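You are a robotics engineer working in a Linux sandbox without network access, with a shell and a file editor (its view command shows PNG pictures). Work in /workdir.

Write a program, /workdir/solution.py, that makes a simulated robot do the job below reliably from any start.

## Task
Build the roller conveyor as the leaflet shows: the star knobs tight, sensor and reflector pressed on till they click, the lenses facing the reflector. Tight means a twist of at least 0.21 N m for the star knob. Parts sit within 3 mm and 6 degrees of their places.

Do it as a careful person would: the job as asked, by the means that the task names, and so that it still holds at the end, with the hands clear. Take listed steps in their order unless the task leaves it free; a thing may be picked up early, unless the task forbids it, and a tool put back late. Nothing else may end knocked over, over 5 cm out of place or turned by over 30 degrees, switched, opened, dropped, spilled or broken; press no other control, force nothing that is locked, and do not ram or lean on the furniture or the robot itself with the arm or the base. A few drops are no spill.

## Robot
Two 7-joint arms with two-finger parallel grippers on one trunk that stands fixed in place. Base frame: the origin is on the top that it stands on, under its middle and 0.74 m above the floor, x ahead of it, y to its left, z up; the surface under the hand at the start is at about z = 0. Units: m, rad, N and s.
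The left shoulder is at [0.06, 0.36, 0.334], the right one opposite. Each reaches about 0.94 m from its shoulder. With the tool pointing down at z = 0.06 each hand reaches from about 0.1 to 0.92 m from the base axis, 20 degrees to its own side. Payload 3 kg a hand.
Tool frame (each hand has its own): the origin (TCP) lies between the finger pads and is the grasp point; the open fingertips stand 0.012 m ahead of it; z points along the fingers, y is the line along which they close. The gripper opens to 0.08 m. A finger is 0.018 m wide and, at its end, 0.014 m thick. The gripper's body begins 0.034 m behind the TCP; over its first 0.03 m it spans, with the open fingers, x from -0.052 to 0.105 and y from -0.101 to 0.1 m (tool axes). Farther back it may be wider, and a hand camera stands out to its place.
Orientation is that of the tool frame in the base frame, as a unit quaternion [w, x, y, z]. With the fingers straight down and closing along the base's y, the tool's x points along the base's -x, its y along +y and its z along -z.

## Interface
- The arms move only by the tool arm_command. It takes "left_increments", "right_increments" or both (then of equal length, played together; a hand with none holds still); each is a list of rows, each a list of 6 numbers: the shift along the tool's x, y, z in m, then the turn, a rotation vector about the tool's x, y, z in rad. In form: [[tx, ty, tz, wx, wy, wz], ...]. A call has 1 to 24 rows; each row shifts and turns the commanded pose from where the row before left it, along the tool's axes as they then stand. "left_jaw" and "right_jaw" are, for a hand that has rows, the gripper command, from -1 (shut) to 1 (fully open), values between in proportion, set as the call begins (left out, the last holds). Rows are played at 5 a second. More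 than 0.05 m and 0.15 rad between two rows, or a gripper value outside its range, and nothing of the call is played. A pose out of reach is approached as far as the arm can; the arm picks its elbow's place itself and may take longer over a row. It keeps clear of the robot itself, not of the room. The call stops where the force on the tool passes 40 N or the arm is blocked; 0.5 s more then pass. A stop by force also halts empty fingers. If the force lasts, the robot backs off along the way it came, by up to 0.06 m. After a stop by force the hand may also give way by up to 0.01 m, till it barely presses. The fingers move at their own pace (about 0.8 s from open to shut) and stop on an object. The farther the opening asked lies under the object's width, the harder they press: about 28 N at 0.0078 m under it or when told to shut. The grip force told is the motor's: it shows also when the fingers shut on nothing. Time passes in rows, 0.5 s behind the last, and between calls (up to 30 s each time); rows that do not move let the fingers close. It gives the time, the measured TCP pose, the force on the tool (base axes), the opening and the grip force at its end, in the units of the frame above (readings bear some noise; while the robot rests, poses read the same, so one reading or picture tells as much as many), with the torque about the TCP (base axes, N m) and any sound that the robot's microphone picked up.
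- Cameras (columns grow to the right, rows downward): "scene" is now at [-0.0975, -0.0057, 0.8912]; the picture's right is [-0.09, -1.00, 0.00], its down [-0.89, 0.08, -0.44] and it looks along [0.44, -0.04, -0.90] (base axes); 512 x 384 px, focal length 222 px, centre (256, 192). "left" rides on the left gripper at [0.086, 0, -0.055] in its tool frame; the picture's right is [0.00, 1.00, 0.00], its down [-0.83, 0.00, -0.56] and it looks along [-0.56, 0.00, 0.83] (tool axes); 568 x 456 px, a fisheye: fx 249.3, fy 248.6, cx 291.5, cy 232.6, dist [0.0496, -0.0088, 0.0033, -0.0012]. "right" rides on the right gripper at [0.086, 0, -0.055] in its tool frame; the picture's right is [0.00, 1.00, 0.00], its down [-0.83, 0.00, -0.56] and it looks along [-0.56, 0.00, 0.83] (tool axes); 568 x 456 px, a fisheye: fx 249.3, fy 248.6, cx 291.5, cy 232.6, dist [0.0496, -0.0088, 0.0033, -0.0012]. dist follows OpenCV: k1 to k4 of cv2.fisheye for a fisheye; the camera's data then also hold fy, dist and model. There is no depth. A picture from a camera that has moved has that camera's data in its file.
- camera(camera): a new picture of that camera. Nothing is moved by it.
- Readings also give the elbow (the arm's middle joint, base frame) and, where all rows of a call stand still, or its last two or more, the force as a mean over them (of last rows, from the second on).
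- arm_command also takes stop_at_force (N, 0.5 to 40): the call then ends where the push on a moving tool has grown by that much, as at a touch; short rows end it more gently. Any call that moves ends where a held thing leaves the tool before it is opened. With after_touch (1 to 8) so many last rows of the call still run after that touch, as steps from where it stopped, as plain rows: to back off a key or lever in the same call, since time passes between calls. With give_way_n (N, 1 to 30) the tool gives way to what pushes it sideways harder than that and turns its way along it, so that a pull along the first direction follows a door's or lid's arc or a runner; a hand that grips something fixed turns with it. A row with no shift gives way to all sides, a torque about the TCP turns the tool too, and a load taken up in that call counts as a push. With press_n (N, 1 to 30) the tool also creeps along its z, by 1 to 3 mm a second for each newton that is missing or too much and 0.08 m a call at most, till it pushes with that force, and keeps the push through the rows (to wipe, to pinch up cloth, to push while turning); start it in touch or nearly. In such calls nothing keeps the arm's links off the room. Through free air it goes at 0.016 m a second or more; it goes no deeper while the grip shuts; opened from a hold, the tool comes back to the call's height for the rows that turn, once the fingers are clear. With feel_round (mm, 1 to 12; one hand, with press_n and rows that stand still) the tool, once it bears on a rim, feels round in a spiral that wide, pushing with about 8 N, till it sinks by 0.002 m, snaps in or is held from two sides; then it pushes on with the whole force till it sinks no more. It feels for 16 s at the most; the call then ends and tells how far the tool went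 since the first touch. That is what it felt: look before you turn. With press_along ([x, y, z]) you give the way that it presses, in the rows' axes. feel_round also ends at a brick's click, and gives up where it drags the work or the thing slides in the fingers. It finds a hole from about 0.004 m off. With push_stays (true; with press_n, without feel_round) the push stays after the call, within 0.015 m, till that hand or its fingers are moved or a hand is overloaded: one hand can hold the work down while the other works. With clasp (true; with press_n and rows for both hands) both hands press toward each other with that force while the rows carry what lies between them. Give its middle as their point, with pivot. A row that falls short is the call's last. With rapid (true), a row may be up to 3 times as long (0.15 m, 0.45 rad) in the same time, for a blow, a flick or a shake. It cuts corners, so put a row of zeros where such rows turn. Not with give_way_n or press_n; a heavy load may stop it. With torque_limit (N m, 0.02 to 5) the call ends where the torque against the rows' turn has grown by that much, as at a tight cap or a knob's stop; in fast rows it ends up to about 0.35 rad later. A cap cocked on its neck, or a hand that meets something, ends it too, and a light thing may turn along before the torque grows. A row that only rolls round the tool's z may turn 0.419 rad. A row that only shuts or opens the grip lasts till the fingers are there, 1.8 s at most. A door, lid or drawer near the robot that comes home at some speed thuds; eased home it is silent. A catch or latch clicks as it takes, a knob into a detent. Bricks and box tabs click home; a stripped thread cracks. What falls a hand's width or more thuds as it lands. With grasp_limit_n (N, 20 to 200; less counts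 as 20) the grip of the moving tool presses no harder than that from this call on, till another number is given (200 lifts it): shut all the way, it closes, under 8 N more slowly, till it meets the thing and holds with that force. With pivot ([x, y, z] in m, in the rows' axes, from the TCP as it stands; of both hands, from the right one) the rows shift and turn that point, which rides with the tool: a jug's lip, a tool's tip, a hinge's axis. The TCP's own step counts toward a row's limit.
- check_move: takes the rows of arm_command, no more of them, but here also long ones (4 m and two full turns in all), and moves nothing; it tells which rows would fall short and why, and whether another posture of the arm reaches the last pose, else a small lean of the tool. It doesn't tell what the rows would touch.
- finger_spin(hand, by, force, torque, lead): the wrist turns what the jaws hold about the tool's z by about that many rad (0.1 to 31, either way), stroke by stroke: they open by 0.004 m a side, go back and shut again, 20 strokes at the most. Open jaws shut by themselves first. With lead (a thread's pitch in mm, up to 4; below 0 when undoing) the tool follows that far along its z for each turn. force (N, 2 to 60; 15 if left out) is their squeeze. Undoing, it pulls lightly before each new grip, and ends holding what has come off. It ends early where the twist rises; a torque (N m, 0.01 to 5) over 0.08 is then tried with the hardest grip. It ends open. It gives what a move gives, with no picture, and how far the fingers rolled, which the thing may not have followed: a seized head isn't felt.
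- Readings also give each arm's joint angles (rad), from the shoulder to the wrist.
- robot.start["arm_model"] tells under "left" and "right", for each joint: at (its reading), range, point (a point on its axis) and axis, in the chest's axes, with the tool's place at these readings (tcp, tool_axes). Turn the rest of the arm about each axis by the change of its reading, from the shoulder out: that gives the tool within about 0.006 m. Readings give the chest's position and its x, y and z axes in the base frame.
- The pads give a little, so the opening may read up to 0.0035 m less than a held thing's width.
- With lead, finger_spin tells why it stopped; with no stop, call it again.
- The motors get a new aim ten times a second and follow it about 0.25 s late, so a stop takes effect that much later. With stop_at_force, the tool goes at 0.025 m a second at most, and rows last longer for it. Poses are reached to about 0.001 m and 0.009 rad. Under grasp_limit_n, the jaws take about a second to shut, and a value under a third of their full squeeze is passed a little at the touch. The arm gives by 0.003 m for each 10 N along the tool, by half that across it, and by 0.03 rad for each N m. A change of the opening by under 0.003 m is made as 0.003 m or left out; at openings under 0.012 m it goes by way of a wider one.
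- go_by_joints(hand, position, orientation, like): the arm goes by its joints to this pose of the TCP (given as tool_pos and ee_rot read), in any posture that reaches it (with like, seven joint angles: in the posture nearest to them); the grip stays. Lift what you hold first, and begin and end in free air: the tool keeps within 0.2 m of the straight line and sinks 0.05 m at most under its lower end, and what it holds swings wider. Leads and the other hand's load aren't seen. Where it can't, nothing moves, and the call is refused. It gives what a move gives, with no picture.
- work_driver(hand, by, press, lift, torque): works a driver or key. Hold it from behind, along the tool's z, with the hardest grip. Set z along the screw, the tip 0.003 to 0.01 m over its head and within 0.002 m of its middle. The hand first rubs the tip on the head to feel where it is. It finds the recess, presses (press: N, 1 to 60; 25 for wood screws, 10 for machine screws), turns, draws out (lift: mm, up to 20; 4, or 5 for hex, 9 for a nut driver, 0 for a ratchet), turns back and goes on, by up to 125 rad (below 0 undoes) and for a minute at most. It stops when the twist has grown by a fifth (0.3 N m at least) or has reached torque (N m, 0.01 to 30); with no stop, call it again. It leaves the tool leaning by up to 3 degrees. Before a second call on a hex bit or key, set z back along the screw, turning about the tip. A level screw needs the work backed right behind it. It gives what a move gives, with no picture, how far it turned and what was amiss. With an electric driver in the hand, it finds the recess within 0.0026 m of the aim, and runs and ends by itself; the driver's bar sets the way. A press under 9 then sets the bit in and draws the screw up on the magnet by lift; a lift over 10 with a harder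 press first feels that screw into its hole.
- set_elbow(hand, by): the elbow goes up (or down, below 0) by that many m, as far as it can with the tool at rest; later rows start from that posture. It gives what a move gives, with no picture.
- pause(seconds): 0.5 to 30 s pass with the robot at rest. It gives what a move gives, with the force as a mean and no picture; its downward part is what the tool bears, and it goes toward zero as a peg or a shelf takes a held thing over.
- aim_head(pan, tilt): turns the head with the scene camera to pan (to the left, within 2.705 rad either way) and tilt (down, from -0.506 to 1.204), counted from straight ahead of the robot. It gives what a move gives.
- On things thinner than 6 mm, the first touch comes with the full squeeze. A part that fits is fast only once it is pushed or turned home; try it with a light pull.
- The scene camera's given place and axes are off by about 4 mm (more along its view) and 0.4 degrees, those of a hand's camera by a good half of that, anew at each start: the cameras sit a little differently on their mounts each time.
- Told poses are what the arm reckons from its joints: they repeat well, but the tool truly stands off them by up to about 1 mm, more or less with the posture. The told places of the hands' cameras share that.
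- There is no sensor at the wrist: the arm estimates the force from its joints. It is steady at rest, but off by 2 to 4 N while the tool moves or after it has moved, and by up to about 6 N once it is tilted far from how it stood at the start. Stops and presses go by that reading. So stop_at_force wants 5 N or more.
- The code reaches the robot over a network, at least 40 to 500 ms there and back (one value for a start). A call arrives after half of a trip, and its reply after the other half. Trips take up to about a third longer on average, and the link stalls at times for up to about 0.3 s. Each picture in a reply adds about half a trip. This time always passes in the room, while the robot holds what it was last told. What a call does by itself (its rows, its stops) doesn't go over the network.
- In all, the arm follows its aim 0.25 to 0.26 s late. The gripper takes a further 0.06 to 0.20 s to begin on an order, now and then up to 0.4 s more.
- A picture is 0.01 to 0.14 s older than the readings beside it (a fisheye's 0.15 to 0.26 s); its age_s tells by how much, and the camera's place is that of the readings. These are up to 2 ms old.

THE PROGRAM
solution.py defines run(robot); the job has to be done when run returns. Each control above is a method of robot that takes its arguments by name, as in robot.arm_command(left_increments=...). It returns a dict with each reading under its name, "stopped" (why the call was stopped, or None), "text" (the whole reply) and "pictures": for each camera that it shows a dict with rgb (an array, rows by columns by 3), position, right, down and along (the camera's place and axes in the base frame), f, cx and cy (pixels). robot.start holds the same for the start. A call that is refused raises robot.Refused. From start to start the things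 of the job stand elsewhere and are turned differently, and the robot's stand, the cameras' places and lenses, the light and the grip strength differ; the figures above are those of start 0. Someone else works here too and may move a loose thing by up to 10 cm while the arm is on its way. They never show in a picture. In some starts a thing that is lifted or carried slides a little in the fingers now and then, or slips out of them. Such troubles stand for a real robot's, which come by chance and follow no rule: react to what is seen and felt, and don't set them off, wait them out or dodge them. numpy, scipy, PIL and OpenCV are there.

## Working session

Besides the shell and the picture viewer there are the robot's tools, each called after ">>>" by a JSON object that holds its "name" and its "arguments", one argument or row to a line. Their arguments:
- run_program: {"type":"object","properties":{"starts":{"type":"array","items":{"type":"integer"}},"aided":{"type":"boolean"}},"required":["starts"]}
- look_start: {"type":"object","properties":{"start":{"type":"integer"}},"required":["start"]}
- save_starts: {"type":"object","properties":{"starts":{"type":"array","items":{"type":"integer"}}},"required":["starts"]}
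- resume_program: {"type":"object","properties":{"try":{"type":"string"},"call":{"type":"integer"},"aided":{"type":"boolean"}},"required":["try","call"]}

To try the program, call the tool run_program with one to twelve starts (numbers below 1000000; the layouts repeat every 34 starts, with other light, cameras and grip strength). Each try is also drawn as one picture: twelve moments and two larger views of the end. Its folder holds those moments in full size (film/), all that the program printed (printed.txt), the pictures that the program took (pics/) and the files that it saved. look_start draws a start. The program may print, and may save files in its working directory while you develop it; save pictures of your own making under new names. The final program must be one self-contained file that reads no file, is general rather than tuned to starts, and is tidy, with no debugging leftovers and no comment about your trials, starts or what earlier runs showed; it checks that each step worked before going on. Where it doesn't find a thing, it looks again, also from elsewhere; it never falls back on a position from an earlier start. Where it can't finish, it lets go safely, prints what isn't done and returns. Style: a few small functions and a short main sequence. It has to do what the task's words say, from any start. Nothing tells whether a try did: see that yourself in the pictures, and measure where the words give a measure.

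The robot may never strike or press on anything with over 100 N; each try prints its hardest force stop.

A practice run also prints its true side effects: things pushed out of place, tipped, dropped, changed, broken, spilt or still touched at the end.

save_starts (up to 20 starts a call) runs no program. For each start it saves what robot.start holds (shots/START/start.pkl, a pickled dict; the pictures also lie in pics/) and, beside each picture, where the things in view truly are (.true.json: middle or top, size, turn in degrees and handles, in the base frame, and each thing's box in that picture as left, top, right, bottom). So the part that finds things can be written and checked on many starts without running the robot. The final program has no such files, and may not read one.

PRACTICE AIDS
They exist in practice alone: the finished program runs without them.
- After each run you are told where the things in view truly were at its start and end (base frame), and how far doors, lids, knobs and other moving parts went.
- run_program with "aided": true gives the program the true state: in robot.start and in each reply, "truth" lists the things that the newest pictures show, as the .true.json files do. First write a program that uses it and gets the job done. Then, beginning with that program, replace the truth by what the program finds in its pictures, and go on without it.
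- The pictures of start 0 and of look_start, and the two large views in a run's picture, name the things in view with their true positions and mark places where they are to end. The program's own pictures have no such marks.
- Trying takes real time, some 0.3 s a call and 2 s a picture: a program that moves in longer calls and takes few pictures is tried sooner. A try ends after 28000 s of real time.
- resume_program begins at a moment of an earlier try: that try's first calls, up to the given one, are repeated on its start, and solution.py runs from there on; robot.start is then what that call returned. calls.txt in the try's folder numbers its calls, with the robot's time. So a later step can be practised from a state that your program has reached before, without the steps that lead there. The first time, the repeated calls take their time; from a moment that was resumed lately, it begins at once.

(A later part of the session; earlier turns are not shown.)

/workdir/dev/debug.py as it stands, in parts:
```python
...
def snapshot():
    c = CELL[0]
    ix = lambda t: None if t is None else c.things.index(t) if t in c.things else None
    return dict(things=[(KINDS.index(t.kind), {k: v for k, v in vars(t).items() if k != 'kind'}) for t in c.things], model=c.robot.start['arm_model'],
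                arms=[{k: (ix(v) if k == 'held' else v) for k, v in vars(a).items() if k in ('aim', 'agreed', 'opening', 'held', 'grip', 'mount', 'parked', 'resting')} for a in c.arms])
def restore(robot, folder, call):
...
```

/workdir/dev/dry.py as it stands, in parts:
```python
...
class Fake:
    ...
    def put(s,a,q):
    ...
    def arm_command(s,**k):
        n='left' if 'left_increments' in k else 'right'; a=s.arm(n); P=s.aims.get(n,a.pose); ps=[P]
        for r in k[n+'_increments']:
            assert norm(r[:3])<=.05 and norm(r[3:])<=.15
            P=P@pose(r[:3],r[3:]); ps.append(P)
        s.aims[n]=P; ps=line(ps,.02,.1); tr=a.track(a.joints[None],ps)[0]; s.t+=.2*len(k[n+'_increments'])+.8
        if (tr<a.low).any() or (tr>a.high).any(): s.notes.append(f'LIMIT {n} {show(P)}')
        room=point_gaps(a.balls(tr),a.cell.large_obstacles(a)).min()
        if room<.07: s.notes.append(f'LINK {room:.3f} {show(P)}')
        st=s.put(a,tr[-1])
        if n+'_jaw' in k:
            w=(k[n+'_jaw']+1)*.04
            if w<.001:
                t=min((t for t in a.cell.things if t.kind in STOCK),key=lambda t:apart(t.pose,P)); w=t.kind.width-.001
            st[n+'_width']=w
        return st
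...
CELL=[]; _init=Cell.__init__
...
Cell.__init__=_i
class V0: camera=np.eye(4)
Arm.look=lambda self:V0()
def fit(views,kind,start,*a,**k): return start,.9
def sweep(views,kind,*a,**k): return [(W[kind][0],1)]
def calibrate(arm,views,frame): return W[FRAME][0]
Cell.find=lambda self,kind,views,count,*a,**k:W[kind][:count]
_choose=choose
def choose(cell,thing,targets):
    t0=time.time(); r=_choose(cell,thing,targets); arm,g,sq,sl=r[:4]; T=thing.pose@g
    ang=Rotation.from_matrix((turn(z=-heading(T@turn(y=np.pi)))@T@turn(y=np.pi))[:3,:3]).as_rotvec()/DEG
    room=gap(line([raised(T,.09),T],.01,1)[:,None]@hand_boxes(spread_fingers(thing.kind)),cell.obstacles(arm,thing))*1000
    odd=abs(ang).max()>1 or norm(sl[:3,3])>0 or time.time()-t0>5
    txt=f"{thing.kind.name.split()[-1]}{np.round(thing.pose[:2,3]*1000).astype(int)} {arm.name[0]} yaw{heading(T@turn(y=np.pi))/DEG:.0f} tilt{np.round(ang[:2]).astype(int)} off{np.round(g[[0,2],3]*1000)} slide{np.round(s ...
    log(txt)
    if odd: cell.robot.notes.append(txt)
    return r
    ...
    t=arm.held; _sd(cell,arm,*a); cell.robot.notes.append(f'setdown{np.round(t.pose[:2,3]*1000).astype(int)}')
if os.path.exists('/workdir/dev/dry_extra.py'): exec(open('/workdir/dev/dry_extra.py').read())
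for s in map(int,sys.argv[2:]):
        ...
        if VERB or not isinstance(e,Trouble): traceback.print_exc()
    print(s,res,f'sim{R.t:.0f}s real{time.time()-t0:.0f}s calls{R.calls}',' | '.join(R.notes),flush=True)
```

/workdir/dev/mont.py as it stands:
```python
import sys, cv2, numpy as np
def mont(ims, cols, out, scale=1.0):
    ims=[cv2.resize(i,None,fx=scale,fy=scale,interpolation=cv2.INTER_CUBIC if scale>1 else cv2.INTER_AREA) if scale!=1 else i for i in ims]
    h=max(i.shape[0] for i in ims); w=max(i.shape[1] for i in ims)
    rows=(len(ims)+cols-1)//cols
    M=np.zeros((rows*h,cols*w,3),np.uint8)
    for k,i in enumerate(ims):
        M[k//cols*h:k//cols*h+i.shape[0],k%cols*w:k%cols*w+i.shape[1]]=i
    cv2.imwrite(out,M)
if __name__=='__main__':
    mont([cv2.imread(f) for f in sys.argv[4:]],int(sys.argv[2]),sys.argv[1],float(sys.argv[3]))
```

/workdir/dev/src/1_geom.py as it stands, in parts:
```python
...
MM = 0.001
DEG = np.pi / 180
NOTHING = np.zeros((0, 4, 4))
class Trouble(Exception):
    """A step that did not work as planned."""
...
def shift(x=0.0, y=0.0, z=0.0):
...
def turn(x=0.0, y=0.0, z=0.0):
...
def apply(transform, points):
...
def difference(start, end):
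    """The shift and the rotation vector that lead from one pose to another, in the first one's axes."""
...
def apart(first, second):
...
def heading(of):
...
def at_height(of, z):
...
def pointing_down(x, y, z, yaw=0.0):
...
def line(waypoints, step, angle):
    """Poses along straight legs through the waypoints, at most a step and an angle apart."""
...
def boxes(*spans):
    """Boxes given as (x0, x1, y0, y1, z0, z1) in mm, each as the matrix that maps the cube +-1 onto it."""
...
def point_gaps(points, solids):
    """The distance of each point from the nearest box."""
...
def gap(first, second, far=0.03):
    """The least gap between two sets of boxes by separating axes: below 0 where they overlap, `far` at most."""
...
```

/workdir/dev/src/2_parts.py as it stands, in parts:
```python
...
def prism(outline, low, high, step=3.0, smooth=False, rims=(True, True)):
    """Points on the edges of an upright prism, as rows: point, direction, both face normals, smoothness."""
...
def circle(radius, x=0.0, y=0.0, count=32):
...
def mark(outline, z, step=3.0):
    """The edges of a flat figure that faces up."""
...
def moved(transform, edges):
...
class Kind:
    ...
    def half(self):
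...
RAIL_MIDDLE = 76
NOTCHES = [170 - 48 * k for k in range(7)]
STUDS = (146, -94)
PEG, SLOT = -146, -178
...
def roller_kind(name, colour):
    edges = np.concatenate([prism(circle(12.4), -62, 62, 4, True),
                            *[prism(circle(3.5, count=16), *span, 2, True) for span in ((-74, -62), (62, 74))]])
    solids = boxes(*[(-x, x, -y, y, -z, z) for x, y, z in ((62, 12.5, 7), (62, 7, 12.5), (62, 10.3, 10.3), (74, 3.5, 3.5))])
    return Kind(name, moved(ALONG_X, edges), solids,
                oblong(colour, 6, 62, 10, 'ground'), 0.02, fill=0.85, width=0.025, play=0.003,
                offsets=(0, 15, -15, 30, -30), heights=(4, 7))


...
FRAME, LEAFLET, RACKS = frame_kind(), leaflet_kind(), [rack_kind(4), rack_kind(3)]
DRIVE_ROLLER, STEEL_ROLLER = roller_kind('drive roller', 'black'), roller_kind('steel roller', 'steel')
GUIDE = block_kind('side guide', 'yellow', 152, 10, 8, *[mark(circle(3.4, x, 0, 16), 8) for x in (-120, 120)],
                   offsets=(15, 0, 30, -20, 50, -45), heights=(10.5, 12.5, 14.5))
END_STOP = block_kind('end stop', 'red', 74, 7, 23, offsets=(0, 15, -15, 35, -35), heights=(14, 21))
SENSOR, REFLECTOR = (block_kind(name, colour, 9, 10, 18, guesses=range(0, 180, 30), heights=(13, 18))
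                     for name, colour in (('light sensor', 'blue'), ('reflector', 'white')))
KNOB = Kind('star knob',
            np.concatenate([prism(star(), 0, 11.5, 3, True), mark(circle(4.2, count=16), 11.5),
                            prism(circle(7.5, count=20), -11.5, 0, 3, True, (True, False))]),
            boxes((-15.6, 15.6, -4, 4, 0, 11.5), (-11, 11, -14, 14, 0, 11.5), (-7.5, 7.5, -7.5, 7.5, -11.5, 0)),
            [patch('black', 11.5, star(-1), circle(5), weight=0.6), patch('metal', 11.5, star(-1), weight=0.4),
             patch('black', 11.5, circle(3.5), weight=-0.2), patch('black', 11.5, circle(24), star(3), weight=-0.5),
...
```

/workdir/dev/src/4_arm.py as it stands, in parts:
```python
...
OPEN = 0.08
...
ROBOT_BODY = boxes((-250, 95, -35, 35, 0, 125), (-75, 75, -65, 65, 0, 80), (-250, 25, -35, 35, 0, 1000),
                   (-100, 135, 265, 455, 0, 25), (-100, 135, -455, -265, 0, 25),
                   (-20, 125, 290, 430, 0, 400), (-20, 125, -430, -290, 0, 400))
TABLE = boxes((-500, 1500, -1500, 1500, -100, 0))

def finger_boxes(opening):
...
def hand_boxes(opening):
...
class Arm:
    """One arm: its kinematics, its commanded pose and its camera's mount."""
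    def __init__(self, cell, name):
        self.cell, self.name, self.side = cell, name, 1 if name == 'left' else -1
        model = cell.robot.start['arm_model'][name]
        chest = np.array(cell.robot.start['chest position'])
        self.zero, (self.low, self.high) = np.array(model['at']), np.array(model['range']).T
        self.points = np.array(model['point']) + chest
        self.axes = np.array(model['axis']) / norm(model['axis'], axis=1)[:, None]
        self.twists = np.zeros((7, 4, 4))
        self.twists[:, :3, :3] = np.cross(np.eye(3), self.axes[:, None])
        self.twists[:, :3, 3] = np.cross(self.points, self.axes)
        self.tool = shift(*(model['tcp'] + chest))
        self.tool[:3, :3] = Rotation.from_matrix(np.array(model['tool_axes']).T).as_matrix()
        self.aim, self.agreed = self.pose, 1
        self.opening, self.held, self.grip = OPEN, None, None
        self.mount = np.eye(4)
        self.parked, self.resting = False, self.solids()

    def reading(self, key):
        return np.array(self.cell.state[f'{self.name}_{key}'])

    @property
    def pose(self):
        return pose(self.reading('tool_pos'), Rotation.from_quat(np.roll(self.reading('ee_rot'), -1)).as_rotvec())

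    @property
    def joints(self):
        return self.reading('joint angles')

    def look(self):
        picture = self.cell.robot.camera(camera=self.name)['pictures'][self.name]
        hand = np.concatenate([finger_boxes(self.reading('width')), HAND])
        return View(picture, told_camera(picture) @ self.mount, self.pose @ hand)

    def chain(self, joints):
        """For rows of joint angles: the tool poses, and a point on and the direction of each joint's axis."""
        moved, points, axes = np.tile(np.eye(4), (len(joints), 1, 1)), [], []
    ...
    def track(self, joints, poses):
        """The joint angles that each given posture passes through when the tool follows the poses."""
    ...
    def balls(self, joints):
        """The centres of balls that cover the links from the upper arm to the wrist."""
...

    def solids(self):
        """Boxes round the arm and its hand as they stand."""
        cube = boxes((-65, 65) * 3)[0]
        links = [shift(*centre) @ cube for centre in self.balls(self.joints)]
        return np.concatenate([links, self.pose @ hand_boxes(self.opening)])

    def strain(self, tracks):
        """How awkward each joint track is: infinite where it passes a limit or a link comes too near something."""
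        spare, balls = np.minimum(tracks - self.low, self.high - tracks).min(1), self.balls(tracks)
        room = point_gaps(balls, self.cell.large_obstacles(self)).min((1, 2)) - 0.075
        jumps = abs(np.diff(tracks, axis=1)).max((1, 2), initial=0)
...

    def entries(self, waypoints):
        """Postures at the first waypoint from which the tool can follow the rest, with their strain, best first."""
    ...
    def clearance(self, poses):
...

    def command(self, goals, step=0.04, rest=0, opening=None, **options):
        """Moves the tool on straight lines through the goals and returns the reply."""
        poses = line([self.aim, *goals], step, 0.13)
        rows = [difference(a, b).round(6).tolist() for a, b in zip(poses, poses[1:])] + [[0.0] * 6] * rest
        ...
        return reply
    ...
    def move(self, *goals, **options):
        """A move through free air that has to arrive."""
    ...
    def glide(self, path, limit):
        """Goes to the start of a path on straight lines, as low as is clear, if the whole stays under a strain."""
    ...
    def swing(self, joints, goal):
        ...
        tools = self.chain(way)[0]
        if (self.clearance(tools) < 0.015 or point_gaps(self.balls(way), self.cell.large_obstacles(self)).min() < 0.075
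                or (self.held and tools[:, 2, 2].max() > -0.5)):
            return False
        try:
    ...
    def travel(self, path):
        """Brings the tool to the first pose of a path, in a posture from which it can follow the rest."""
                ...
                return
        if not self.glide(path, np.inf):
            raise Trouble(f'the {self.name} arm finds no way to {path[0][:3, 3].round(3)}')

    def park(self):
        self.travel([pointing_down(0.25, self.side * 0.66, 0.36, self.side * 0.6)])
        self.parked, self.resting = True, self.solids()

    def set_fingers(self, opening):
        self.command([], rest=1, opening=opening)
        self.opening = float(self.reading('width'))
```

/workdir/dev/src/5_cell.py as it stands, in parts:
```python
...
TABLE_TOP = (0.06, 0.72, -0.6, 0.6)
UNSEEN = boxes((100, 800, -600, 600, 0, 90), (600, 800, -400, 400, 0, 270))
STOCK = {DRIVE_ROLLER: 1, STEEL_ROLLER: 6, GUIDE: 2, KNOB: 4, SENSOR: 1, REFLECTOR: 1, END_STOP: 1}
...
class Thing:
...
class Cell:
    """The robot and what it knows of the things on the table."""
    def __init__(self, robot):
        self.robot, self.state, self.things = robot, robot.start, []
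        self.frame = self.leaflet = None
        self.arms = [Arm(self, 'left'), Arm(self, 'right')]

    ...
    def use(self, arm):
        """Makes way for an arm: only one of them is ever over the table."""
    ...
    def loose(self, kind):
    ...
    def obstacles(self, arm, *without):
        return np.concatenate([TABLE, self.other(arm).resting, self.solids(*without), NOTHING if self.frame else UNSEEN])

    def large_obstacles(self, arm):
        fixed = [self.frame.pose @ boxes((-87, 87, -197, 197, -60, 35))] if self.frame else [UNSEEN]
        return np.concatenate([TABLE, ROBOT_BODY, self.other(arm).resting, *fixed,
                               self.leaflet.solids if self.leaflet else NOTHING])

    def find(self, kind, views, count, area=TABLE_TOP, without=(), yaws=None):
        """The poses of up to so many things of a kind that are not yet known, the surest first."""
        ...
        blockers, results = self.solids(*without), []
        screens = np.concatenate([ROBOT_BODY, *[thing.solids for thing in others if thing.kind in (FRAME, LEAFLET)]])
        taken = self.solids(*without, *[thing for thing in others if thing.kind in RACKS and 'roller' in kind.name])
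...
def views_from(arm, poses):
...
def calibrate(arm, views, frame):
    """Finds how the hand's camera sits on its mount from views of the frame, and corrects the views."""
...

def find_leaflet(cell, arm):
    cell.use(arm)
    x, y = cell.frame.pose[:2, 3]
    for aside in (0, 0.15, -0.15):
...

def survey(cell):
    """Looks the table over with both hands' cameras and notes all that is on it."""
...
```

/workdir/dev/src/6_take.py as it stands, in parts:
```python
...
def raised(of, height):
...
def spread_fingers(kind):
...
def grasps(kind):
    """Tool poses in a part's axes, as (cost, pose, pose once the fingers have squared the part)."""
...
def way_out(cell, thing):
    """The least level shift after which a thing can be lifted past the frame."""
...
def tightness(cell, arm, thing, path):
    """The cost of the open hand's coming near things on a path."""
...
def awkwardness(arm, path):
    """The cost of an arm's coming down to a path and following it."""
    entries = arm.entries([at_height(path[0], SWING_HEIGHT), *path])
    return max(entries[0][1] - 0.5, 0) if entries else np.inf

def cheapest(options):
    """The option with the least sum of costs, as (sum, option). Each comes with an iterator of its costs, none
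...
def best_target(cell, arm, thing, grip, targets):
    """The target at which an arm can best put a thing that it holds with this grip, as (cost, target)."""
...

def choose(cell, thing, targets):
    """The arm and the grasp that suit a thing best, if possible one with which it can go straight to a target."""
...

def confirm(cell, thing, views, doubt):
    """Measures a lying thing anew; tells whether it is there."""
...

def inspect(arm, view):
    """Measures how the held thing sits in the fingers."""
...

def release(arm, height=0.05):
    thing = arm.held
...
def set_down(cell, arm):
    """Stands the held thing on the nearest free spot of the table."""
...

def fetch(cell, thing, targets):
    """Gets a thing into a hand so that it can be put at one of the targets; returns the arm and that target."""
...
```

View /workdir/v/a.png

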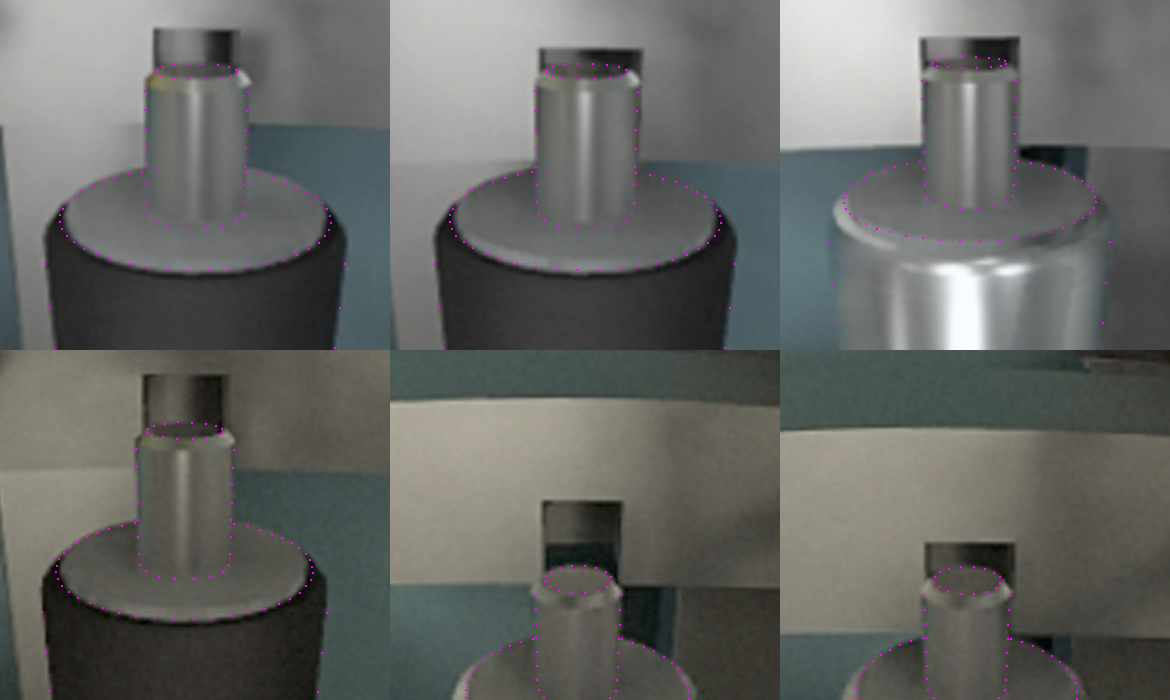

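```bash
cd /workdir && python3 - <<'E'
import re
def sub(path, old, new, count=1):
    s=open(path).read(); assert old in s, (path, old); open(path,'w').write(s.replace(old,new,count))
P='dev/src/2_parts.py'
sub(P,"""    edges = np.concatenate([prism(circle(12.4), -62, 62, 4, True),
                            *[prism(circle(3.5, count=16), *span, 2, True) for span in ((-74, -62), (62, 74))]])
    solids = boxes(*[(-x, x, -y, y, -z, z) for x, y, z in ((62, 12.5, 7), (62, 7, 12.5), (62, 10.3, 10.3), (74, 3.5, 3.5))])
""","""    end = np.concatenate([mark(circle(11.1, count=48), 62.7), mark(circle(3.15, count=16), 74),
                          prism(circle(3.95, count=16), 62.7, 73.2, 1.5, True, (True, False))])
    edges = np.concatenate([prism(circle(12.5), -61, 61, 4, True, (False, False)), end, moved(turn(x=np.pi), end)])
    solids = boxes(*[(-x, x, -y, y, -z, z) for x, y, z in ((61, 12.5, 7), (61, 7, 12.5), (61, 10.3, 10.3), (74, 3.3, 3.3))])
""")
P='dev/src/4_arm.py'
sub(P,"TABLE = boxes((-500, 1500, -1500, 1500, -100, 0))","KEEP_OUT = boxes((-500, 1500, -1500, 1500, -100, 0), (-100, 143, 257, 463, 0, 150), (-100, 143, -463, -257, 0, 150))")
sub(P,"self.parked, self.resting = False, self.solids()","self.parked, self.resting, self.shunned = False, self.solids(), []")
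sub(P,"""    def look(self):""","""    @property
    def width(self):
        return float(self.reading('width'))

    def holds(self):
        return bool(self.held) and abs(self.width - self.held.kind.width) < 4 * MM

    def look(self):""")
sub(P,"finger_boxes(self.reading('width'))","finger_boxes(self.width)")
sub(P,"self.opening = float(self.reading('width'))","self.opening = self.width")
sub(P,"""    def strain(self, tracks):""","""    def room(self, balls):
        \"\"\"How far the links are from coming too near the other arm or a large thing.\"\"\"
        other = self.cell.other(self)
        between = norm(balls[..., None, :] - other.balls(other.joints), axis=-1).min(-1)
        return np.minimum(point_gaps(balls, self.cell.large_obstacles()) - 0.075, between - 0.22)

    def strain(self, tracks):""")
sub(P,"room = point_gaps(balls, self.cell.large_obstacles(self)).min((1, 2)) - 0.075","room = self.room(balls).min((1, 2))")
sub(P,"""        if (self.clearance(tools) < 0.015 or point_gaps(self.balls(way), self.cell.large_obstacles(self)).min() < 0.075
                or (self.held and tools[:, 2, 2].max() > -0.5)):
""","""        if self.clearance(tools) < 0.015 or self.room(self.balls(way)).min() < 0 or (self.held and tools[:, 2, 2].max() > -0.5):
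""")
sub(P,"""def command(self, goals, step=0.04, rest=0, opening=None, **options):""","""def command(self, goals, step=0.04, angle=0.13, rest=0, opening=None, **options):""")
sub(P,"line([self.aim, *goals], step, 0.13)","line([self.aim, *goals], step, angle)")
sub(P,"""        if not self.glide(path, np.inf):
            raise""","""        if not self.glide(path, np.inf):
            self.shunned.append(path[0])
            raise""")
sub(P,"pointing_down(0.25, self.side * 0.66, 0.36, self.side * 0.6)","pointing_down(0.36, self.side * 0.72, 0.38, self.side * 0.7)")
sub(P,"""    def set_fingers(""","""    def roll(self, by, angle=0.4, **options):
        \"\"\"Turns the tool round its z and returns the reply.\"\"\"
        return self.command([self.aim @ turn(z=by / 2), self.aim @ turn(z=by)], angle=angle, **options)

    def set_fingers(""")
P='dev/src/5_cell.py'
sub(P,"np.concatenate([TABLE, self.other(arm).resting,","np.concatenate([KEEP_OUT, self.other(arm).resting,")
sub(P,"def large_obstacles(self, arm):","def large_obstacles(self):")
sub(P,"""        return np.concatenate([TABLE, ROBOT_BODY, self.other(arm).resting, *fixed,
                               self.leaflet.solids if self.leaflet else NOTHING])""","""        return np.concatenate([KEEP_OUT, ROBOT_BODY, *fixed, self.leaflet.solids if self.leaflet else NOTHING])""")
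sub(P,"for thing in others if thing.kind in (FRAME, LEAFLET)]","for thing in others if thing.fitted or thing.kind is LEAFLET]")
sub(P,"self.frame = self.leaflet = None","self.frame = self.leaflet = None\n        self.pushed = 0.0")
s=open(P).read()
s=s[:s.index("def survey(cell):")]+'''def overview(arm, spot):
    """Pictures of an arm's side of the table and of its middle."""
    x, y = spot
    return views_from(arm, [pointing_down(x, y + arm.side * 0.32, 0.28) @ turn(y=0.4),
                            pointing_down(x + 0.04, y, 0.24) @ turn(y=0.4)])


def note_things(cell, views):
    """Finds the leaflet, the racks and the parts that are not yet fitted."""
    cell.things = [thing for thing in cell.things if thing.fitted or thing is cell.leaflet]
    find_leaflet(cell)
    for kind, count in {**dict.fromkeys(RACKS, 1), **STOCK}.items():
        count -= sum(thing.kind is kind for thing in cell.things)
        cell.things += [Thing(kind, place) for place in (cell.find(kind, views, count) if count else [])]


def survey(cell):
    """Looks the table over with both hands' cameras, measures the frame and notes all that is there."""
    for arm in cell.arms:
        arm.move(at_height(arm.aim, 0.38), pointing_down(0.42, arm.side * 0.42, 0.38))
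        arm.resting = arm.solids()
    wide, frames = [], []
    for arm in cell.arms[::-1]:
        cell.use(arm)
        wide += overview(arm, VIEWPOINTS[0])
        views = wide[-2:] + views_from(arm, [pointing_down(0.38, 0.05, 0.21, yaw * arm.side) for yaw in (-1.3, 0, 1.3)])
        if not frames:
            starts = [start @ turn(z=yaw) for start, _ in sweep(views, FRAME, TABLE_TOP, NOTHING, 2) for yaw in (0, np.pi)]
            frames.append(max((fit(views, FRAME, start, (8, 8, 1, 0.3, 0.3, 2), NOTHING, (9, 7, 5, 4, 3))
                               for start in starts), key=lambda found: found[1])[0])
        frames.append(calibrate(arm, views, frames[-1]))
    cell.frame = Thing(FRAME, frames[1] @ pose(*np.split(difference(*frames[1:]) / 2, 2)), True)
    cell.things.append(cell.frame)
    note_things(cell, wide)


def look_again(cell, attempt):
    """Looks for the loose things anew, each time from another place."""
    views = []
    for arm in sorted(cell.arms, key=lambda arm: arm.parked):
        cell.use(arm)
        views += overview(arm, VIEWPOINTS[attempt % len(VIEWPOINTS)])
    note_things(cell, views)
'''
s=s.replace('''def find_leaflet(cell, arm):
    cell.use(arm)
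''','''def find_leaflet(cell):
    arm = min(cell.arms, key=lambda arm: arm.parked)
    cell.use(arm)
''').replace("UNSEEN = ","VIEWPOINTS = [(0.38, 0.04), (0.44, -0.03), (0.35, 0.1)]\nUNSEEN = ")
open(P,'w').write(s)

P='dev/src/6_take.py'
sub(P,"""    return max(entries[0][1] - 0.5, 0) if entries else np.inf""","""    shunned = sum(norm(difference(path[0], bad) * (1, 1, 0, 0.1, 0.1, 0.1)) < 0.04 for bad in arm.shunned)
    return max(entries[0][1] - 0.5, 0) + 2 * shunned if entries else np.inf""")
s=open(P).read()
a,b=s.index("def choose("),s.index("def confirm(")
s=s[:a]+'''def choose(cell, things, targets):
    """The thing, the arm and the grasp that suit best, if possible so that it can go straight to a target."""
    slides, strains, onward = {thing: way_out(cell, thing) for thing in things}, {}, {}

    def costs(thing, arm, cost, grasp, square):
        tool, slide = thing.pose @ grasp, slides[thing]
        yield cost + 0.2 * arm.parked + 0.3 * (arm.side * tool[1, 3] < -0.1) + apart(tool, (targets or [tool])[0])
        path = [tool, slide @ tool, raised(slide @ tool, 0.09)]
        yield tightness(cell, arm, thing, [raised(tool, 0.09), *path])
        key = thing, arm, grasp[:3, :3].tobytes()
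        if key not in strains:
            strains[key] = awkwardness(arm, path)
        yield strains[key]
        key = arm, square.tobytes()
        if key not in onward:
            onward[key] = min(best_target(cell, arm, thing, inv(square), targets)[0], 3)
        yield onward[key] * bool(targets)

    _, best = cheapest(((thing, arm, grasp, square, slides[thing]), costs(thing, arm, cost, grasp, square))
                       for cost, grasp, square in grasps(things[0].kind) for thing in things for arm in cell.arms)
    if best is None:
        raise Trouble(f'no hand gets at the {things[0].kind.name}')
    return best


def look_at(cell, point, bearing):
    """A close picture of a point from a bearing, taken by the hand that gets there best."""
    def costs(arm, aside, tool):
        yield 0.3 * abs(aside) + 0.5 * arm.parked + 0.2 * abs(heading(tool @ turn(y=np.pi)))
        yield 0 if arm.clearance(tool[None]) > 0.01 else np.inf
        yield awkwardness(arm, [tool])

    tools = [(aside, shift(*point[:2], point[2] + 0.11) @ turn(z=bearing) @ shift(0.11) @ turn(z=np.pi + aside)
              @ pointing_down(0.086, 0, 0)) for aside in np.linspace(-1.5, 1.5, 7)]
    _, best = cheapest(((arm, tool), costs(arm, aside, tool)) for aside, tool in tools for arm in cell.arms)
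    if best is None:
        return None
    cell.use(best[0])
    return views_from(best[0], [best[1]])[0]


'''+s[b:]
a,b=s.index("def inspect("),s.index("def release(")
s=s[:a]+'''def find_front(cell, thing):
    """Turns the pose of a sensor or reflector so that its x points out of the face with the lenses."""
    lens = np.mgrid[9.5:10, -2:2.1:2, 1:13:1.5].reshape(3, -1).T * MM
    inward = np.arctan2(*(cell.frame.pose - thing.pose)[1::-1, 3])
    for bearing in inward + np.array([0, 2, -2, 1, -1, 3]):
        view = look_at(cell, thing.pose[:3, 3], bearing)
        if view is None:
            continue
        if not confirm(cell, thing, [view], 3):
            raise Trouble(f'the {thing.kind.name} is no longer where it was')
        faces = [thing.pose @ turn(z=k * np.pi / 2) for k in range(4)]
        for face in faces:
            eye = apply(inv(face), view.camera[:3, 3])
            if eye[0] > 0.25 * norm(eye) and view.colour('lens', apply(face, lens)[None]).mean() > 0.3:
                thing.pose = face
                confirm(cell, thing, [view], 1)
                return
    raise Trouble(f'the front of the {thing.kind.name} is not to be seen')


def inspect(arm, view):
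    """Measures how the held thing sits in the fingers, also after it has slid in them."""
    kind = arm.held.kind
    if not arm.holds():
        raise Trouble(f'the {kind.name} is not in the fingers')
    start = arm.pose @ arm.grip
    place, share = fit([view], kind, start, (0.5, 0.4, 0.05, 0.05, 0.05, 0.3), NOTHING, (5, 4, 3, 2, 1.5))
    slid, slid_share = fit([view], kind, start, (4, 0.5, 3, 0.5, 5, 0.5), NOTHING, (16, 12, 8, 6, 4, 3, 2, 1.5))
    if slid_share > share + 0.12:
        place, share = slid, slid_share
    arm.grip = inv(arm.pose) @ place


def take(cell, things, targets):
    """Picks one of the things up and returns the arm that holds it."""
    thing, arm, grasp, square, slide = choose(cell, things, targets)
    cell.use(arm)
    tool = thing.pose @ grasp
    arm.travel([raised(tool, 0.09), tool, raised(slide @ tool, 0.09)])
    views = [arm.look()]
    if not confirm(cell, thing, views, 3):
        raise Trouble(f'the {thing.kind.name} is no longer where it was')
    depth = thing.kind.half[2] - grasp[2, 3] + 0.012
    arm.move(raised(thing.pose @ grasp, depth + 0.012), rest=1, opening=spread_fingers(thing.kind))
    views.append(arm.look())
    if not (confirm(cell, thing, views[1:], 1.5) and confirm(cell, thing, views, 1)):
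        raise Trouble(f'the {thing.kind.name} is no longer where it was')
    tool = thing.pose @ grasp
    arm.move(raised(tool, depth + 0.004), tool, stop_at_force=12)
    arm.set_fingers(0)
    arm.held, arm.grip = thing, inv(square)
    if not arm.holds():
        raise Trouble(f'the fingers missed the {thing.kind.name}')
    arm.move(slide @ tool, raised(slide @ tool, 0.05), rest=1)
    inspect(arm, arm.look())
    return arm


'''+s[b:]
a=s.index("def fetch(")
s=s[:a]+'''def fetch(cell, things, targets):
    """Gets a thing into a hand so that it can be put at one of the targets; returns the arm and that target."""
    for _ in range(3):
        if things[0].kind in (SENSOR, REFLECTOR):
            find_front(cell, things[0])
        arm = take(cell, things, targets)
        things = [arm.held]
        cost, target = best_target(cell, arm, arm.held, arm.grip, targets)
        if cost < np.inf:
            return arm, target
        set_down(cell, arm)
    raise Trouble(f'no grip on the {things[0].kind.name} suits its place')


def let_go(cell):
    """Frees the working hand after a mishap: what it still holds is set down, then it opens and rises."""
    arm = min(cell.arms, key=lambda arm: arm.parked)
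    if arm.holds():
        try:
            arm.move(raised(arm.aim, 0.04), stop_at_force=12)
            set_down(cell, arm)
        except Trouble:
            arm.command([at_height(arm.aim, 0.013)], stop_at_force=8)
    arm.held = None
    arm.set_fingers(max(arm.opening, arm.width + 0.008))
    arm.command([at_height(arm.aim, max(arm.aim[2, 3], 0.15))])


'''
open(P,'w').write(s)
E
cat > dev/src/7_fit.py <<'E'
# ---------------------------------------------------------------- fitting the parts

TIGHT = 0.38  # N m: the twist that a star knob is given, with a margin for the reading's error
PITCH = 0.001
THREAD_TURNS = 6
LOBE = np.pi / 3
MOST_PUSH = 0.04  # by which the leaflet may be moved


def aligned(cell, arm, target):
    """The tool pose that brings the held thing to its target, from one picture of both it and the frame."""
    view = arm.look()
    inspect(arm, view)
    blockers = np.concatenate([cell.solids(cell.frame, arm.held), arm.pose @ arm.grip @ arm.held.kind.solids])
    frame, share = fit([view], FRAME, cell.frame.pose, (1.5, 1.5, 0.7, 0.15, 0.15, 0.25), blockers)
    return (frame if share > 0.4 else cell.frame.pose) @ inv(cell.frame.pose) @ target @ inv(arm.grip)


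def lower(cell, arm, target, depth, left):
    """Lowers the held thing into its seat of some depth till no more than `left` remains; returns the tool's goal."""
    tool = target @ inv(arm.grip)
    arm.travel([raised(tool, depth + 0.015), tool])
    for _ in range(3):
        arm.move(raised(aligned(cell, arm, target), depth + 0.003), rest=1)
        tool = aligned(cell, arm, target)
        arm.command([raised(tool, depth + 0.001), raised(tool, -0.002)], stop_at_force=8)
        if arm.holds() and arm.pose[2, 3] - tool[2, 3] > left:
            arm.command([], rest=2, press_n=8, feel_round=2.5)
        if not arm.holds():
            raise Trouble(f'the {arm.held.kind.name} has left the fingers')
        if arm.pose[2, 3] - tool[2, 3] < left:
            return tool
        arm.move(at_height(arm.aim, tool[2, 3] + depth + 0.012), rest=1)
    raise Trouble(f'the {arm.held.kind.name} does not go in')


def lay_in(cell, arm, target, depth):
    lower(cell, arm, target, depth, 0.003)


def press_on(cell, arm, target, depth):
    """Pushes the held sensor or reflector onto its peg till it clicks."""
    tool = lower(cell, arm, target, depth, depth - 0.003)
    for push in (15, 25, 35):
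        reply = arm.command([], rest=10, press_n=push)
        if 'click' in reply['text']:
            return
    raise Trouble(f'the {arm.held.kind.name} does not click')


def roll_range(arm, tool):
    """How far back and on the hand is free to roll from a pose, in whole lobes of a knob."""
    def free(angle):
        poses = line([tool, tool @ turn(z=angle / 2), tool @ turn(z=angle)], 1, 0.15)
        return arm.clearance(poses) > 3 * MM and arm.strain(arm.track(arm.joints[None], poses))[0] < np.inf

    back, on = (next(k for k in (2, 1, 0) if k == 0 or free(sign * k * LOBE)) for sign in (-1, 1))
    if back + on == 0:
        raise Trouble('the hand has no room to turn the star knob')
    return -back * LOBE, on * LOBE


def screw_on(cell, arm, target, depth):
    """Starts the held knob on its stud and turns it, stroke by stroke, till two strokes in a row find it tight."""
    tool = lower(cell, arm, target, depth, depth - 0.0045)
    centre = pointing_down(*(tool @ arm.grip)[:2, 3], target[2, 3] + 0.011, heading(tool @ turn(y=np.pi)))
    back, on = roll_range(arm, centre)
    arm.move(at_height(tool, arm.aim[2, 3]))
    arm.roll(back)
    turned, snug, start = 0.0, False, back
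    while turned < 2 * np.pi * (THREAD_TURNS + 4):
        push = {'press_n': 6} if turned < 2 * np.pi else {}
        stopped = arm.roll(on - start, 0.08 if snug else 0.4, torque_limit=TIGHT, **push)['stopped']
        end = difference(centre, arm.pose)[5]
        if stopped and snug and end - start < 0.4:
            return
        turned, snug = turned + max(end - start, 0.1), bool(stopped)
        arm.set_fingers(spread_fingers(KNOB))
        arm.move(raised(centre, PITCH * max(THREAD_TURNS - turned / (2 * np.pi), 0)) @ turn(z=end))
        start = end - LOBE * np.floor((end - back + 0.1) / LOBE)
        arm.roll(start - end)
        arm.set_fingers(0)
        if not arm.holds():
            raise Trouble('the star knob has left its stud')
    raise Trouble('the star knob does not get tight')


def check_seat(cell, arm, thing, target):
    """Looks whether a thing that was let go sits in its place."""
    place, share = fit([arm.look()], thing.kind, thing.pose, (2, 2, 2, 2, 2, 3), cell.solids(thing))
    if share < 0.3:
        raise Trouble(f'the {thing.kind.name} is not to be seen in its place')
    thing.pose = place
    if apart(place, target) > 2.8 * MM or place[2, 2] < np.cos(5 * DEG):
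        raise Trouble(f'the {thing.kind.name} does not sit in its place')
    thing.fitted = True


def clear_frame(cell):
    """Takes parts that lie inside the frame out of it before the rollers shut them in."""
    inside = cell.frame.pose @ boxes((-50, 50, -185, 185, -60, -30))
    for thing in list(cell.things):
        if thing.kind in STOCK and not thing.fitted and gap(thing.solids, inside) < 0:
            set_down(cell, take(cell, [thing], []))


def make_room(cell):
    """Slides the leaflet back a little if it leans where the hand has to work over the far rail."""
    find_leaflet(cell)
    spots = [(26, 18, 90), *[(y, 37, yaw) for y in STUDS for yaw in (-30, 30)]]
    hands = np.array([cell.frame.pose @ pointing_down(RAIL_MIDDLE * MM, y * MM, z * MM, yaw * DEG) @ hand_boxes(0.04)
                      for y, z, yaw in spots])
    leaflet, spare = cell.leaflet, MOST_PUSH - cell.pushed
    if gap(hands, leaflet.solids) > 3 * MM or spare < 5 * MM:
        return
    way = next((way for way in np.arange(0.01, spare, 0.005)
                if gap(hands, leaflet.pose @ shift(way) @ LEAFLET.solids) > 8 * MM), spare)
    before, after = (leaflet.pose @ pointing_down(x, 0, 0.076) @ turn(y=-25 * DEG) for x in (0.017, 0.027 + way))
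    arm = min(cell.arms, key=lambda arm: awkwardness(arm, [before, after]) + 0.2 * arm.parked)
    cell.use(arm)
    arm.set_fingers(OPEN)
    arm.travel([raised(before, 0.04), before, after])
    arm.command([before, after], stop_at_force=12)
    cell.pushed += way
    arm.move(before, raised(before, 0.04))
    find_leaflet(cell)


E
cat > dev/src/8_main.py <<'E'
# ---------------------------------------------------------------- the job

@dataclass
class Step:
    name: str
    kind: Kind
    place: tuple  # x, y, z in mm and the turn in degrees, in the frame's axes
    depth: float  # of its seat
    fasten: callable
    prepare: callable = None

    def targets(self, frame):
        ways = 1 if self.fasten is press_on else self.kind.symmetry
        return [frame @ shift(*np.array(self.place[:3]) * MM) @ turn(z=(self.place[3] + 360 * k / ways) * DEG)
                for k in range(ways)]


STEPS = [
    Step('drive roller', DRIVE_ROLLER, (0, NOTCHES[0], -8.5, 0), 0.012, lay_in, clear_frame),
    *[Step(f'steel roller {k}', STEEL_ROLLER, (0, NOTCHES[k], -8.5, 0), 0.012, lay_in, clear_frame) for k in range(1, 7)],
    Step('far side guide', GUIDE, (RAIL_MIDDLE, 26, 8, 90), 0.028, lay_in, make_room),
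    Step('near side guide', GUIDE, (-RAIL_MIDDLE, 26, 8, 90), 0.028, lay_in),
    *[Step(f'star knob {k + 1}', KNOB, (x, y, 27.5, 0), 0.012, screw_on)
      for k, (y, x) in enumerate(product(STUDS, (RAIL_MIDDLE, -RAIL_MIDDLE)))],
    Step('light sensor', SENSOR, (RAIL_MIDDLE, PEG, 18, 180), 0.011, press_on),
    Step('reflector', REFLECTOR, (-RAIL_MIDDLE, PEG, 18, 0), 0.011, press_on),
    Step('end stop', END_STOP, (0, SLOT, -1, 0), 0.024, lay_in)]


def carry_out(cell, step):
    if step.prepare:
        step.prepare(cell)
    if not cell.loose(step.kind):
        raise Trouble(f'no loose {step.kind.name} is to be seen')
    arm, target = fetch(cell, cell.loose(step.kind), step.targets(cell.frame.pose))
    thing = arm.held
    step.fasten(cell, arm, target, step.depth)
    release(arm)
    check_seat(cell, arm, thing, target)


def install(cell, step):
    """Carries a step out; after a mishap it lets go, looks the table over and tries again."""
    for attempt in range(4):
        try:
            if attempt:
                look_again(cell, attempt)
            return carry_out(cell, step)
        except Trouble as trouble:
            print(f'{step.name}: {trouble}')
            let_go(cell)
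    raise Trouble(f'gave up on the {step.name}')


def run(robot):
    cell, open_steps = Cell(robot), list(STEPS)
    try:
        survey(cell)
        while open_steps:
            install(cell, open_steps[0])
            open_steps.pop(0)
    except Trouble as trouble:
        print(f'Stopped: {trouble}. Not done: {", ".join(step.name for step in open_steps)}.')
    for arm in cell.arms:
        arm.command([at_height(arm.aim, max(arm.aim[2, 3], 0.25))])
E
python3 - <<'E'
s=open('/workdir/dev/dry.py').read()
s=s.replace("assert norm(r[:3])<=.05 and norm(r[3:])<=.15","assert norm(r[:3])<=.05 and (norm(r[3:])<=.15 or (norm(r[:5])==0 and abs(r[5])<=.419)),r")
s=s.replace("""        room=point_gaps(a.balls(tr),a.cell.large_obstacles(a)).min()
        if room<.07:""","""        room=a.room(a.balls(tr)).min()
        if room<-.005:""")
s=s.replace("""        st=s.put(a,tr[-1])
""","""        if 'torque_limit' in k:
            s.spins=getattr(s,'spins',0)+1
            if s.spins%4 in (3,0): s.aims.pop(n); st=s.put(a,a.joints); st['stopped']='torque'; return st
        st=s.put(a,tr[-1])
""")
s=s.replace("w=t.kind.width-.001","w=(a.held or t).kind.width-.001")
s=s.replace("class V0: camera=np.eye(4)\nArm.look=lambda self:V0()","""class V0:
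    def __init__(s,a): s.camera=a.pose@shift(.086,0,-.055); s.a=a
    def colour(s,name,pts):
        k=min((SENSOR,REFLECTOR),key=lambda k:min([norm(t.pose[:3,3]-pts[0].mean(0)) for t in s.a.cell.things if t.kind is k]))
        t=[t for t in s.a.cell.things if t.kind is k][0]
        return np.array(float(apply(inv(t.pose),pts[0]).mean(0)[0]>.008))
Arm.look=lambda self:V0(self)""")
s=s.replace("Cell.find=lambda self,kind,views,count,*a,**k:W[kind][:count]","""Cell.find=lambda self,kind,views,count,*a,**k:[W[kind][0]@shift(self.pushed)] if kind is LEAFLET else W[kind][:count]
def look_again(cell,attempt): pass
import builtins
def print(*a,**k):
    if 'flush' in k or VERB: builtins.print(*a,**k)
    else: CELL[0].robot.notes.append('!!'+' '.join(map(str,a)))""")
s=s.replace("def choose(cell,thing,targets):\n    t0=time.time(); r=_choose(cell,thing,targets); arm,g,sq,sl=r[:4]","def choose(cell,things,targets):\n    t0=time.time(); r=_choose(cell,things,targets); thing,arm,g,sq,sl=r[:5]")
s=s.replace("odd=abs(ang).max()>1 or","odd=abs(ang).max()>21 or abs(ang[0])>1 or room<3 or")
s=s.replace("calls{R.calls}'","calls{R.calls} push{CELL[0].pushed*1000:.0f}'")
s=s.replace("if os.path.exists(","""_rr=roll_range
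def roll_range(arm,tool):
    r=_rr(arm,tool)
    if r[1]-r[0]<3: arm.cell.robot.notes.append(f'range{np.round(np.array(r)/DEG)}')
    return r
if VERB and os.path.exists(""")
open('/workdir/dev/dry.py','w').write(s)
E
cat dev/dry_extra.py; time python3 dev/dry.py - 5 9
```

```text
_tr=Arm.travel
def _t(self,path):
    try: _tr(self,path)
    except Trouble:
        print('from',show(self.aim),self.joints,'to',show(path[0]))
        for h in (.2,.28,.38):
            ab=at_height(path[0],h); E=self.entries([ab,*path]); print(h,len(E),'clear at above',self.clearance(np.array([ab])),'down',self.clearance(line([ab,path[0]],.01,1)),'line',self.clearance(line([at_height(self.aim,h),ab],.01,.1)))
            for j,st in E[:3]:
                way=np.linspace(self.joints,j,40); print('   ',j,round(st,2),self.clearance(self.chain(way)[0]),point_gaps(self.balls(way),self.cell.large_obstacles(self)).min())
        raise
Arm.travel=_t
5 ok sim376s real71s calls190 push0 roller[441 267] l yaw-97 tilt[0 0] off[0. 4.] slide[0 0] room3.0 0s | roller[487 262] l yaw-97 tilt[0 0] off[0. 4.] slide[0 0] room2.1 4s | roller[ 358 -399] l yaw-90 tilt[  0 -10] off[0. 7.] slide[0 0] room2.7 21s | roller[ 450 -399] r yaw-90 tilt[0 0] off[0. 4.] slide[0 0] room2.7 16s | guide[189 -65] r yaw102 tilt[ 0 20] off[30. 14.] slide[0 0] room8.1 5s | guide[275 -70] r yaw-88 tilt[9 0] off[-15.  14.] slide[0 0] room4.0 5s | !!star knob 1: the hand has no room to turn the star knob | setdown[320 280] | !!star knob 1: the hand has no room to turn the star knob | setdown[230 220] | !!star knob 1: the hand has no room to turn the star knob | setdown[200 100] | !!star knob 1: the hand has no room to turn the star knob | setdown[200 100] | !!Stopped: gave up on the star knob 1. Not done: star knob 1, star knob 2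, star knob 3, star knob 4, light sensor, reflector, end stop.
9 ok sim290s real87s calls145 push25 knob[381  39] l yaw143 tilt[0 0] off[ 0. 17.] slide[0 0] room1.6 5s | setdown[380 460] | roller[424 298] l yaw-77 tilt[0 0] off[0. 4.] slide[0 0] room2.8 0s | roller[469 308] l yaw103 tilt[0 0] off[0. 4.] slide[0 0] room2.8 2s | roller[ 349 -324] l yaw-89 tilt[0 0] off[0. 7.] slide[0 0] room3.0 18s | roller[ 395 -323] l yaw-89 tilt[0 0] off[0. 4.] slide[0 0] room2.7 16s | roller[ 441 -322] l yaw-89 tilt[0 0] off[0. 4.] slide[0 0] room6.0 11s | !!near side guide: no hand gets at the side guide | !!near side guide: no hand gets at the side guide | !!near side guide: no hand gets at the side guide | !!near side guide: no hand gets at the side guide | !!Stopped: gave up on the near side guide. Not done: near side guide, star knob 1, star knob 2, star knob 3, star knob 4, light sensor, reflector, end stop.
real	2m38.093s
user	2m37.846s
sys	0m0.140s
```

```bash
cd /workdir && cat > dev/sub.py <<'E'
def sub(path, old, new, count=1):
    path=path if '/' in path else __import__('glob').glob(f'/workdir/dev/src/{path}_*.py')[0]
    s=open(path).read(); assert old in s, (path, old); open(path,'w').write(s.replace(old,new,count))
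def between(path, start, end, new):
    path=path if '/' in path else __import__('glob').glob(f'/workdir/dev/src/{path}_*.py')[0]
    s=open(path).read(); a=s.index(start); b=s.index(end,a+1) if end else len(s); open(path,'w').write(s[:a]+new+s[b:])
E
PYTHONPATH=dev python3 - <<'E'
from sub import *
sub('4',"self.parked, self.resting, self.shunned = False, self.solids(), []","self.parked, self.shunned = False, []\n        self.rest()")
between('4',"    def solids(self):","    def room(",'''    def rest(self):
        """Notes where the links and the hand stand while the other arm works."""
        self.links = self.balls(self.joints)
        self.solids = np.concatenate([[shift(*centre) @ boxes((-65, 65) * 3)[0] for centre in self.links],
                                      self.pose @ hand_boxes(self.opening)])

''')
sub('4',"""        other = self.cell.other(self)
        between = norm(balls[..., None, :] - other.balls(other.joints), axis=-1).min(-1)""","""        between = norm(balls[..., None, :] - self.cell.other(self).links, axis=-1).min(-1)""")
sub('4',"self.parked, self.resting = True, self.solids()","self.parked = True\n        self.rest()")
sub('5',"self.other(arm).resting","self.other(arm).solids")
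sub('5',"arm.resting = arm.solids()","arm.rest()")
sub('7',"""        return arm.clearance(poses) > 3 * MM and arm""","""        room = gap(poses[:, None] @ hand_boxes(spread_fingers(KNOB)), arm.cell.obstacles(arm, arm.held))
        return room > 3 * MM and arm""")
sub('dev/debug.py',"'parked', 'resting')","'parked', 'solids', 'links')")
E
python3 -m cProfile -s tottime dev/dry.py - 5 | head -24 | cut -c1-600 & python3 dev/dry.py - 9; wait
```

```text
5 ok sim496s real39s calls260 push0 roller[441 267] l yaw-97 tilt[0 0] off[0. 4.] slide[0 0] room3.0 0s | roller[487 262] l yaw-97 tilt[0 0] off[0. 4.] slide[0 0] room2.1 6s | roller[ 450 -399] r yaw90 tilt[0 0] off[0. 4.] slide[0 0] room2.7 4s | roller[ 404 -399] r yaw-90 tilt[0 0] off[0. 4.] slide[0 0] room2.7 3s | guide[275 -70] l yaw-88 tilt[9 0] off[-15.  14.] slide[0 0] room4.0 4s | !!star knob 1: the star knob does not sit in its place | knob[483  89] l yaw180 tilt[0 0] off[ 0. 10.] slide[20  0] room17.0 1s | !!star knob 1: the star knob does not sit in its place | knob[483  89] l yaw18
         29593012 function calls (29576033 primitive calls) in 39.632 seconds

   Ordered by: internal time

   ncalls  tottime  percall  cumtime  percall filename:lineno(function)
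    46041    5.633    0.000    7.292    0.000 <string>:536(chain)
   619591    5.134    0.000    5.134    0.000 {method 'reduce' of 'numpy.ufunc' objects}
    13684    4.254    0.000   10.747    0.001 <string>:100(gap)
    44800    2.346    0.000   15.095    0.000 <string>:546(step_toward)
   360744    1.767    0.000    2.333    0.000 <string>:28(pose)
   993281    1.210    0.000    1.650    0.000 _twodim_base_impl.py:176(eye)
    84020    1.160    0.000    2.267    0.000 numeric.py:2373(isclose)
    13813    1.094    0.000    5.823    0.000 <string>:71(line)
    56383    1.049    0.000    2.566    0.000 numeric.py:1556(cross)
   328401    0.855    0.000    1.825    0.000 _linalg.py:2623(norm)
    44800    0.704    0.000    1.038    0.000 _linalg.py:382(solve)
    83737    0.663    0.000    0.906    0.000 _index_tricks_impl.py:344(__getitem__)
    38832    0.651    0.000    3.158    0.000 <string>:49(difference)
    94043    0.547    0.000    0.630    0.000 shape_base.py:380(stack)
    11809    0.517    0.000    1.562    0.000 <string>:81(boxes)
   339502    0.517    0.000    0.806    0.000 numeric.py:1420(normalize_axis_tuple)
   507655    0.466    0.000    0.466    0.000 {built-in method builtins.abs}
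   327569    0.452    0.000   27.808    0.000 <string>:952(costs)
9 ok sim290s real51s calls145 push25 knob[381  39] l yaw143 tilt[0 0] off[ 0. 17.] slide[0 0] room1.6 6s | setdown[380 460] | roller[424 298] l yaw-77 tilt[0 0] off[0. 4.] slide[0 0] room2.8 0s | roller[469 308] l yaw103 tilt[0 0] off[0. 4.] slide[0 0] room2.8 3s | roller[ 441 -322] r yaw91 tilt[0 0] off[0. 4.] slide[0 0] room2.7 3s | roller[ 395 -323] r yaw91 tilt[0 0] off[0. 4.] slide[0 0] room2.7 3s | !!near side guide: no hand gets at the side guide | !!near side guide: no hand gets at the side guide | !!near side guide: no hand gets at the side guide | !!near side guide: no hand gets at the side guide | !!Stopped: gave up on the near side guide. Not done: near side guide, star knob 1, star knob 2, star knob 3, star knob 4, light sensor, reflector, end stop.
```

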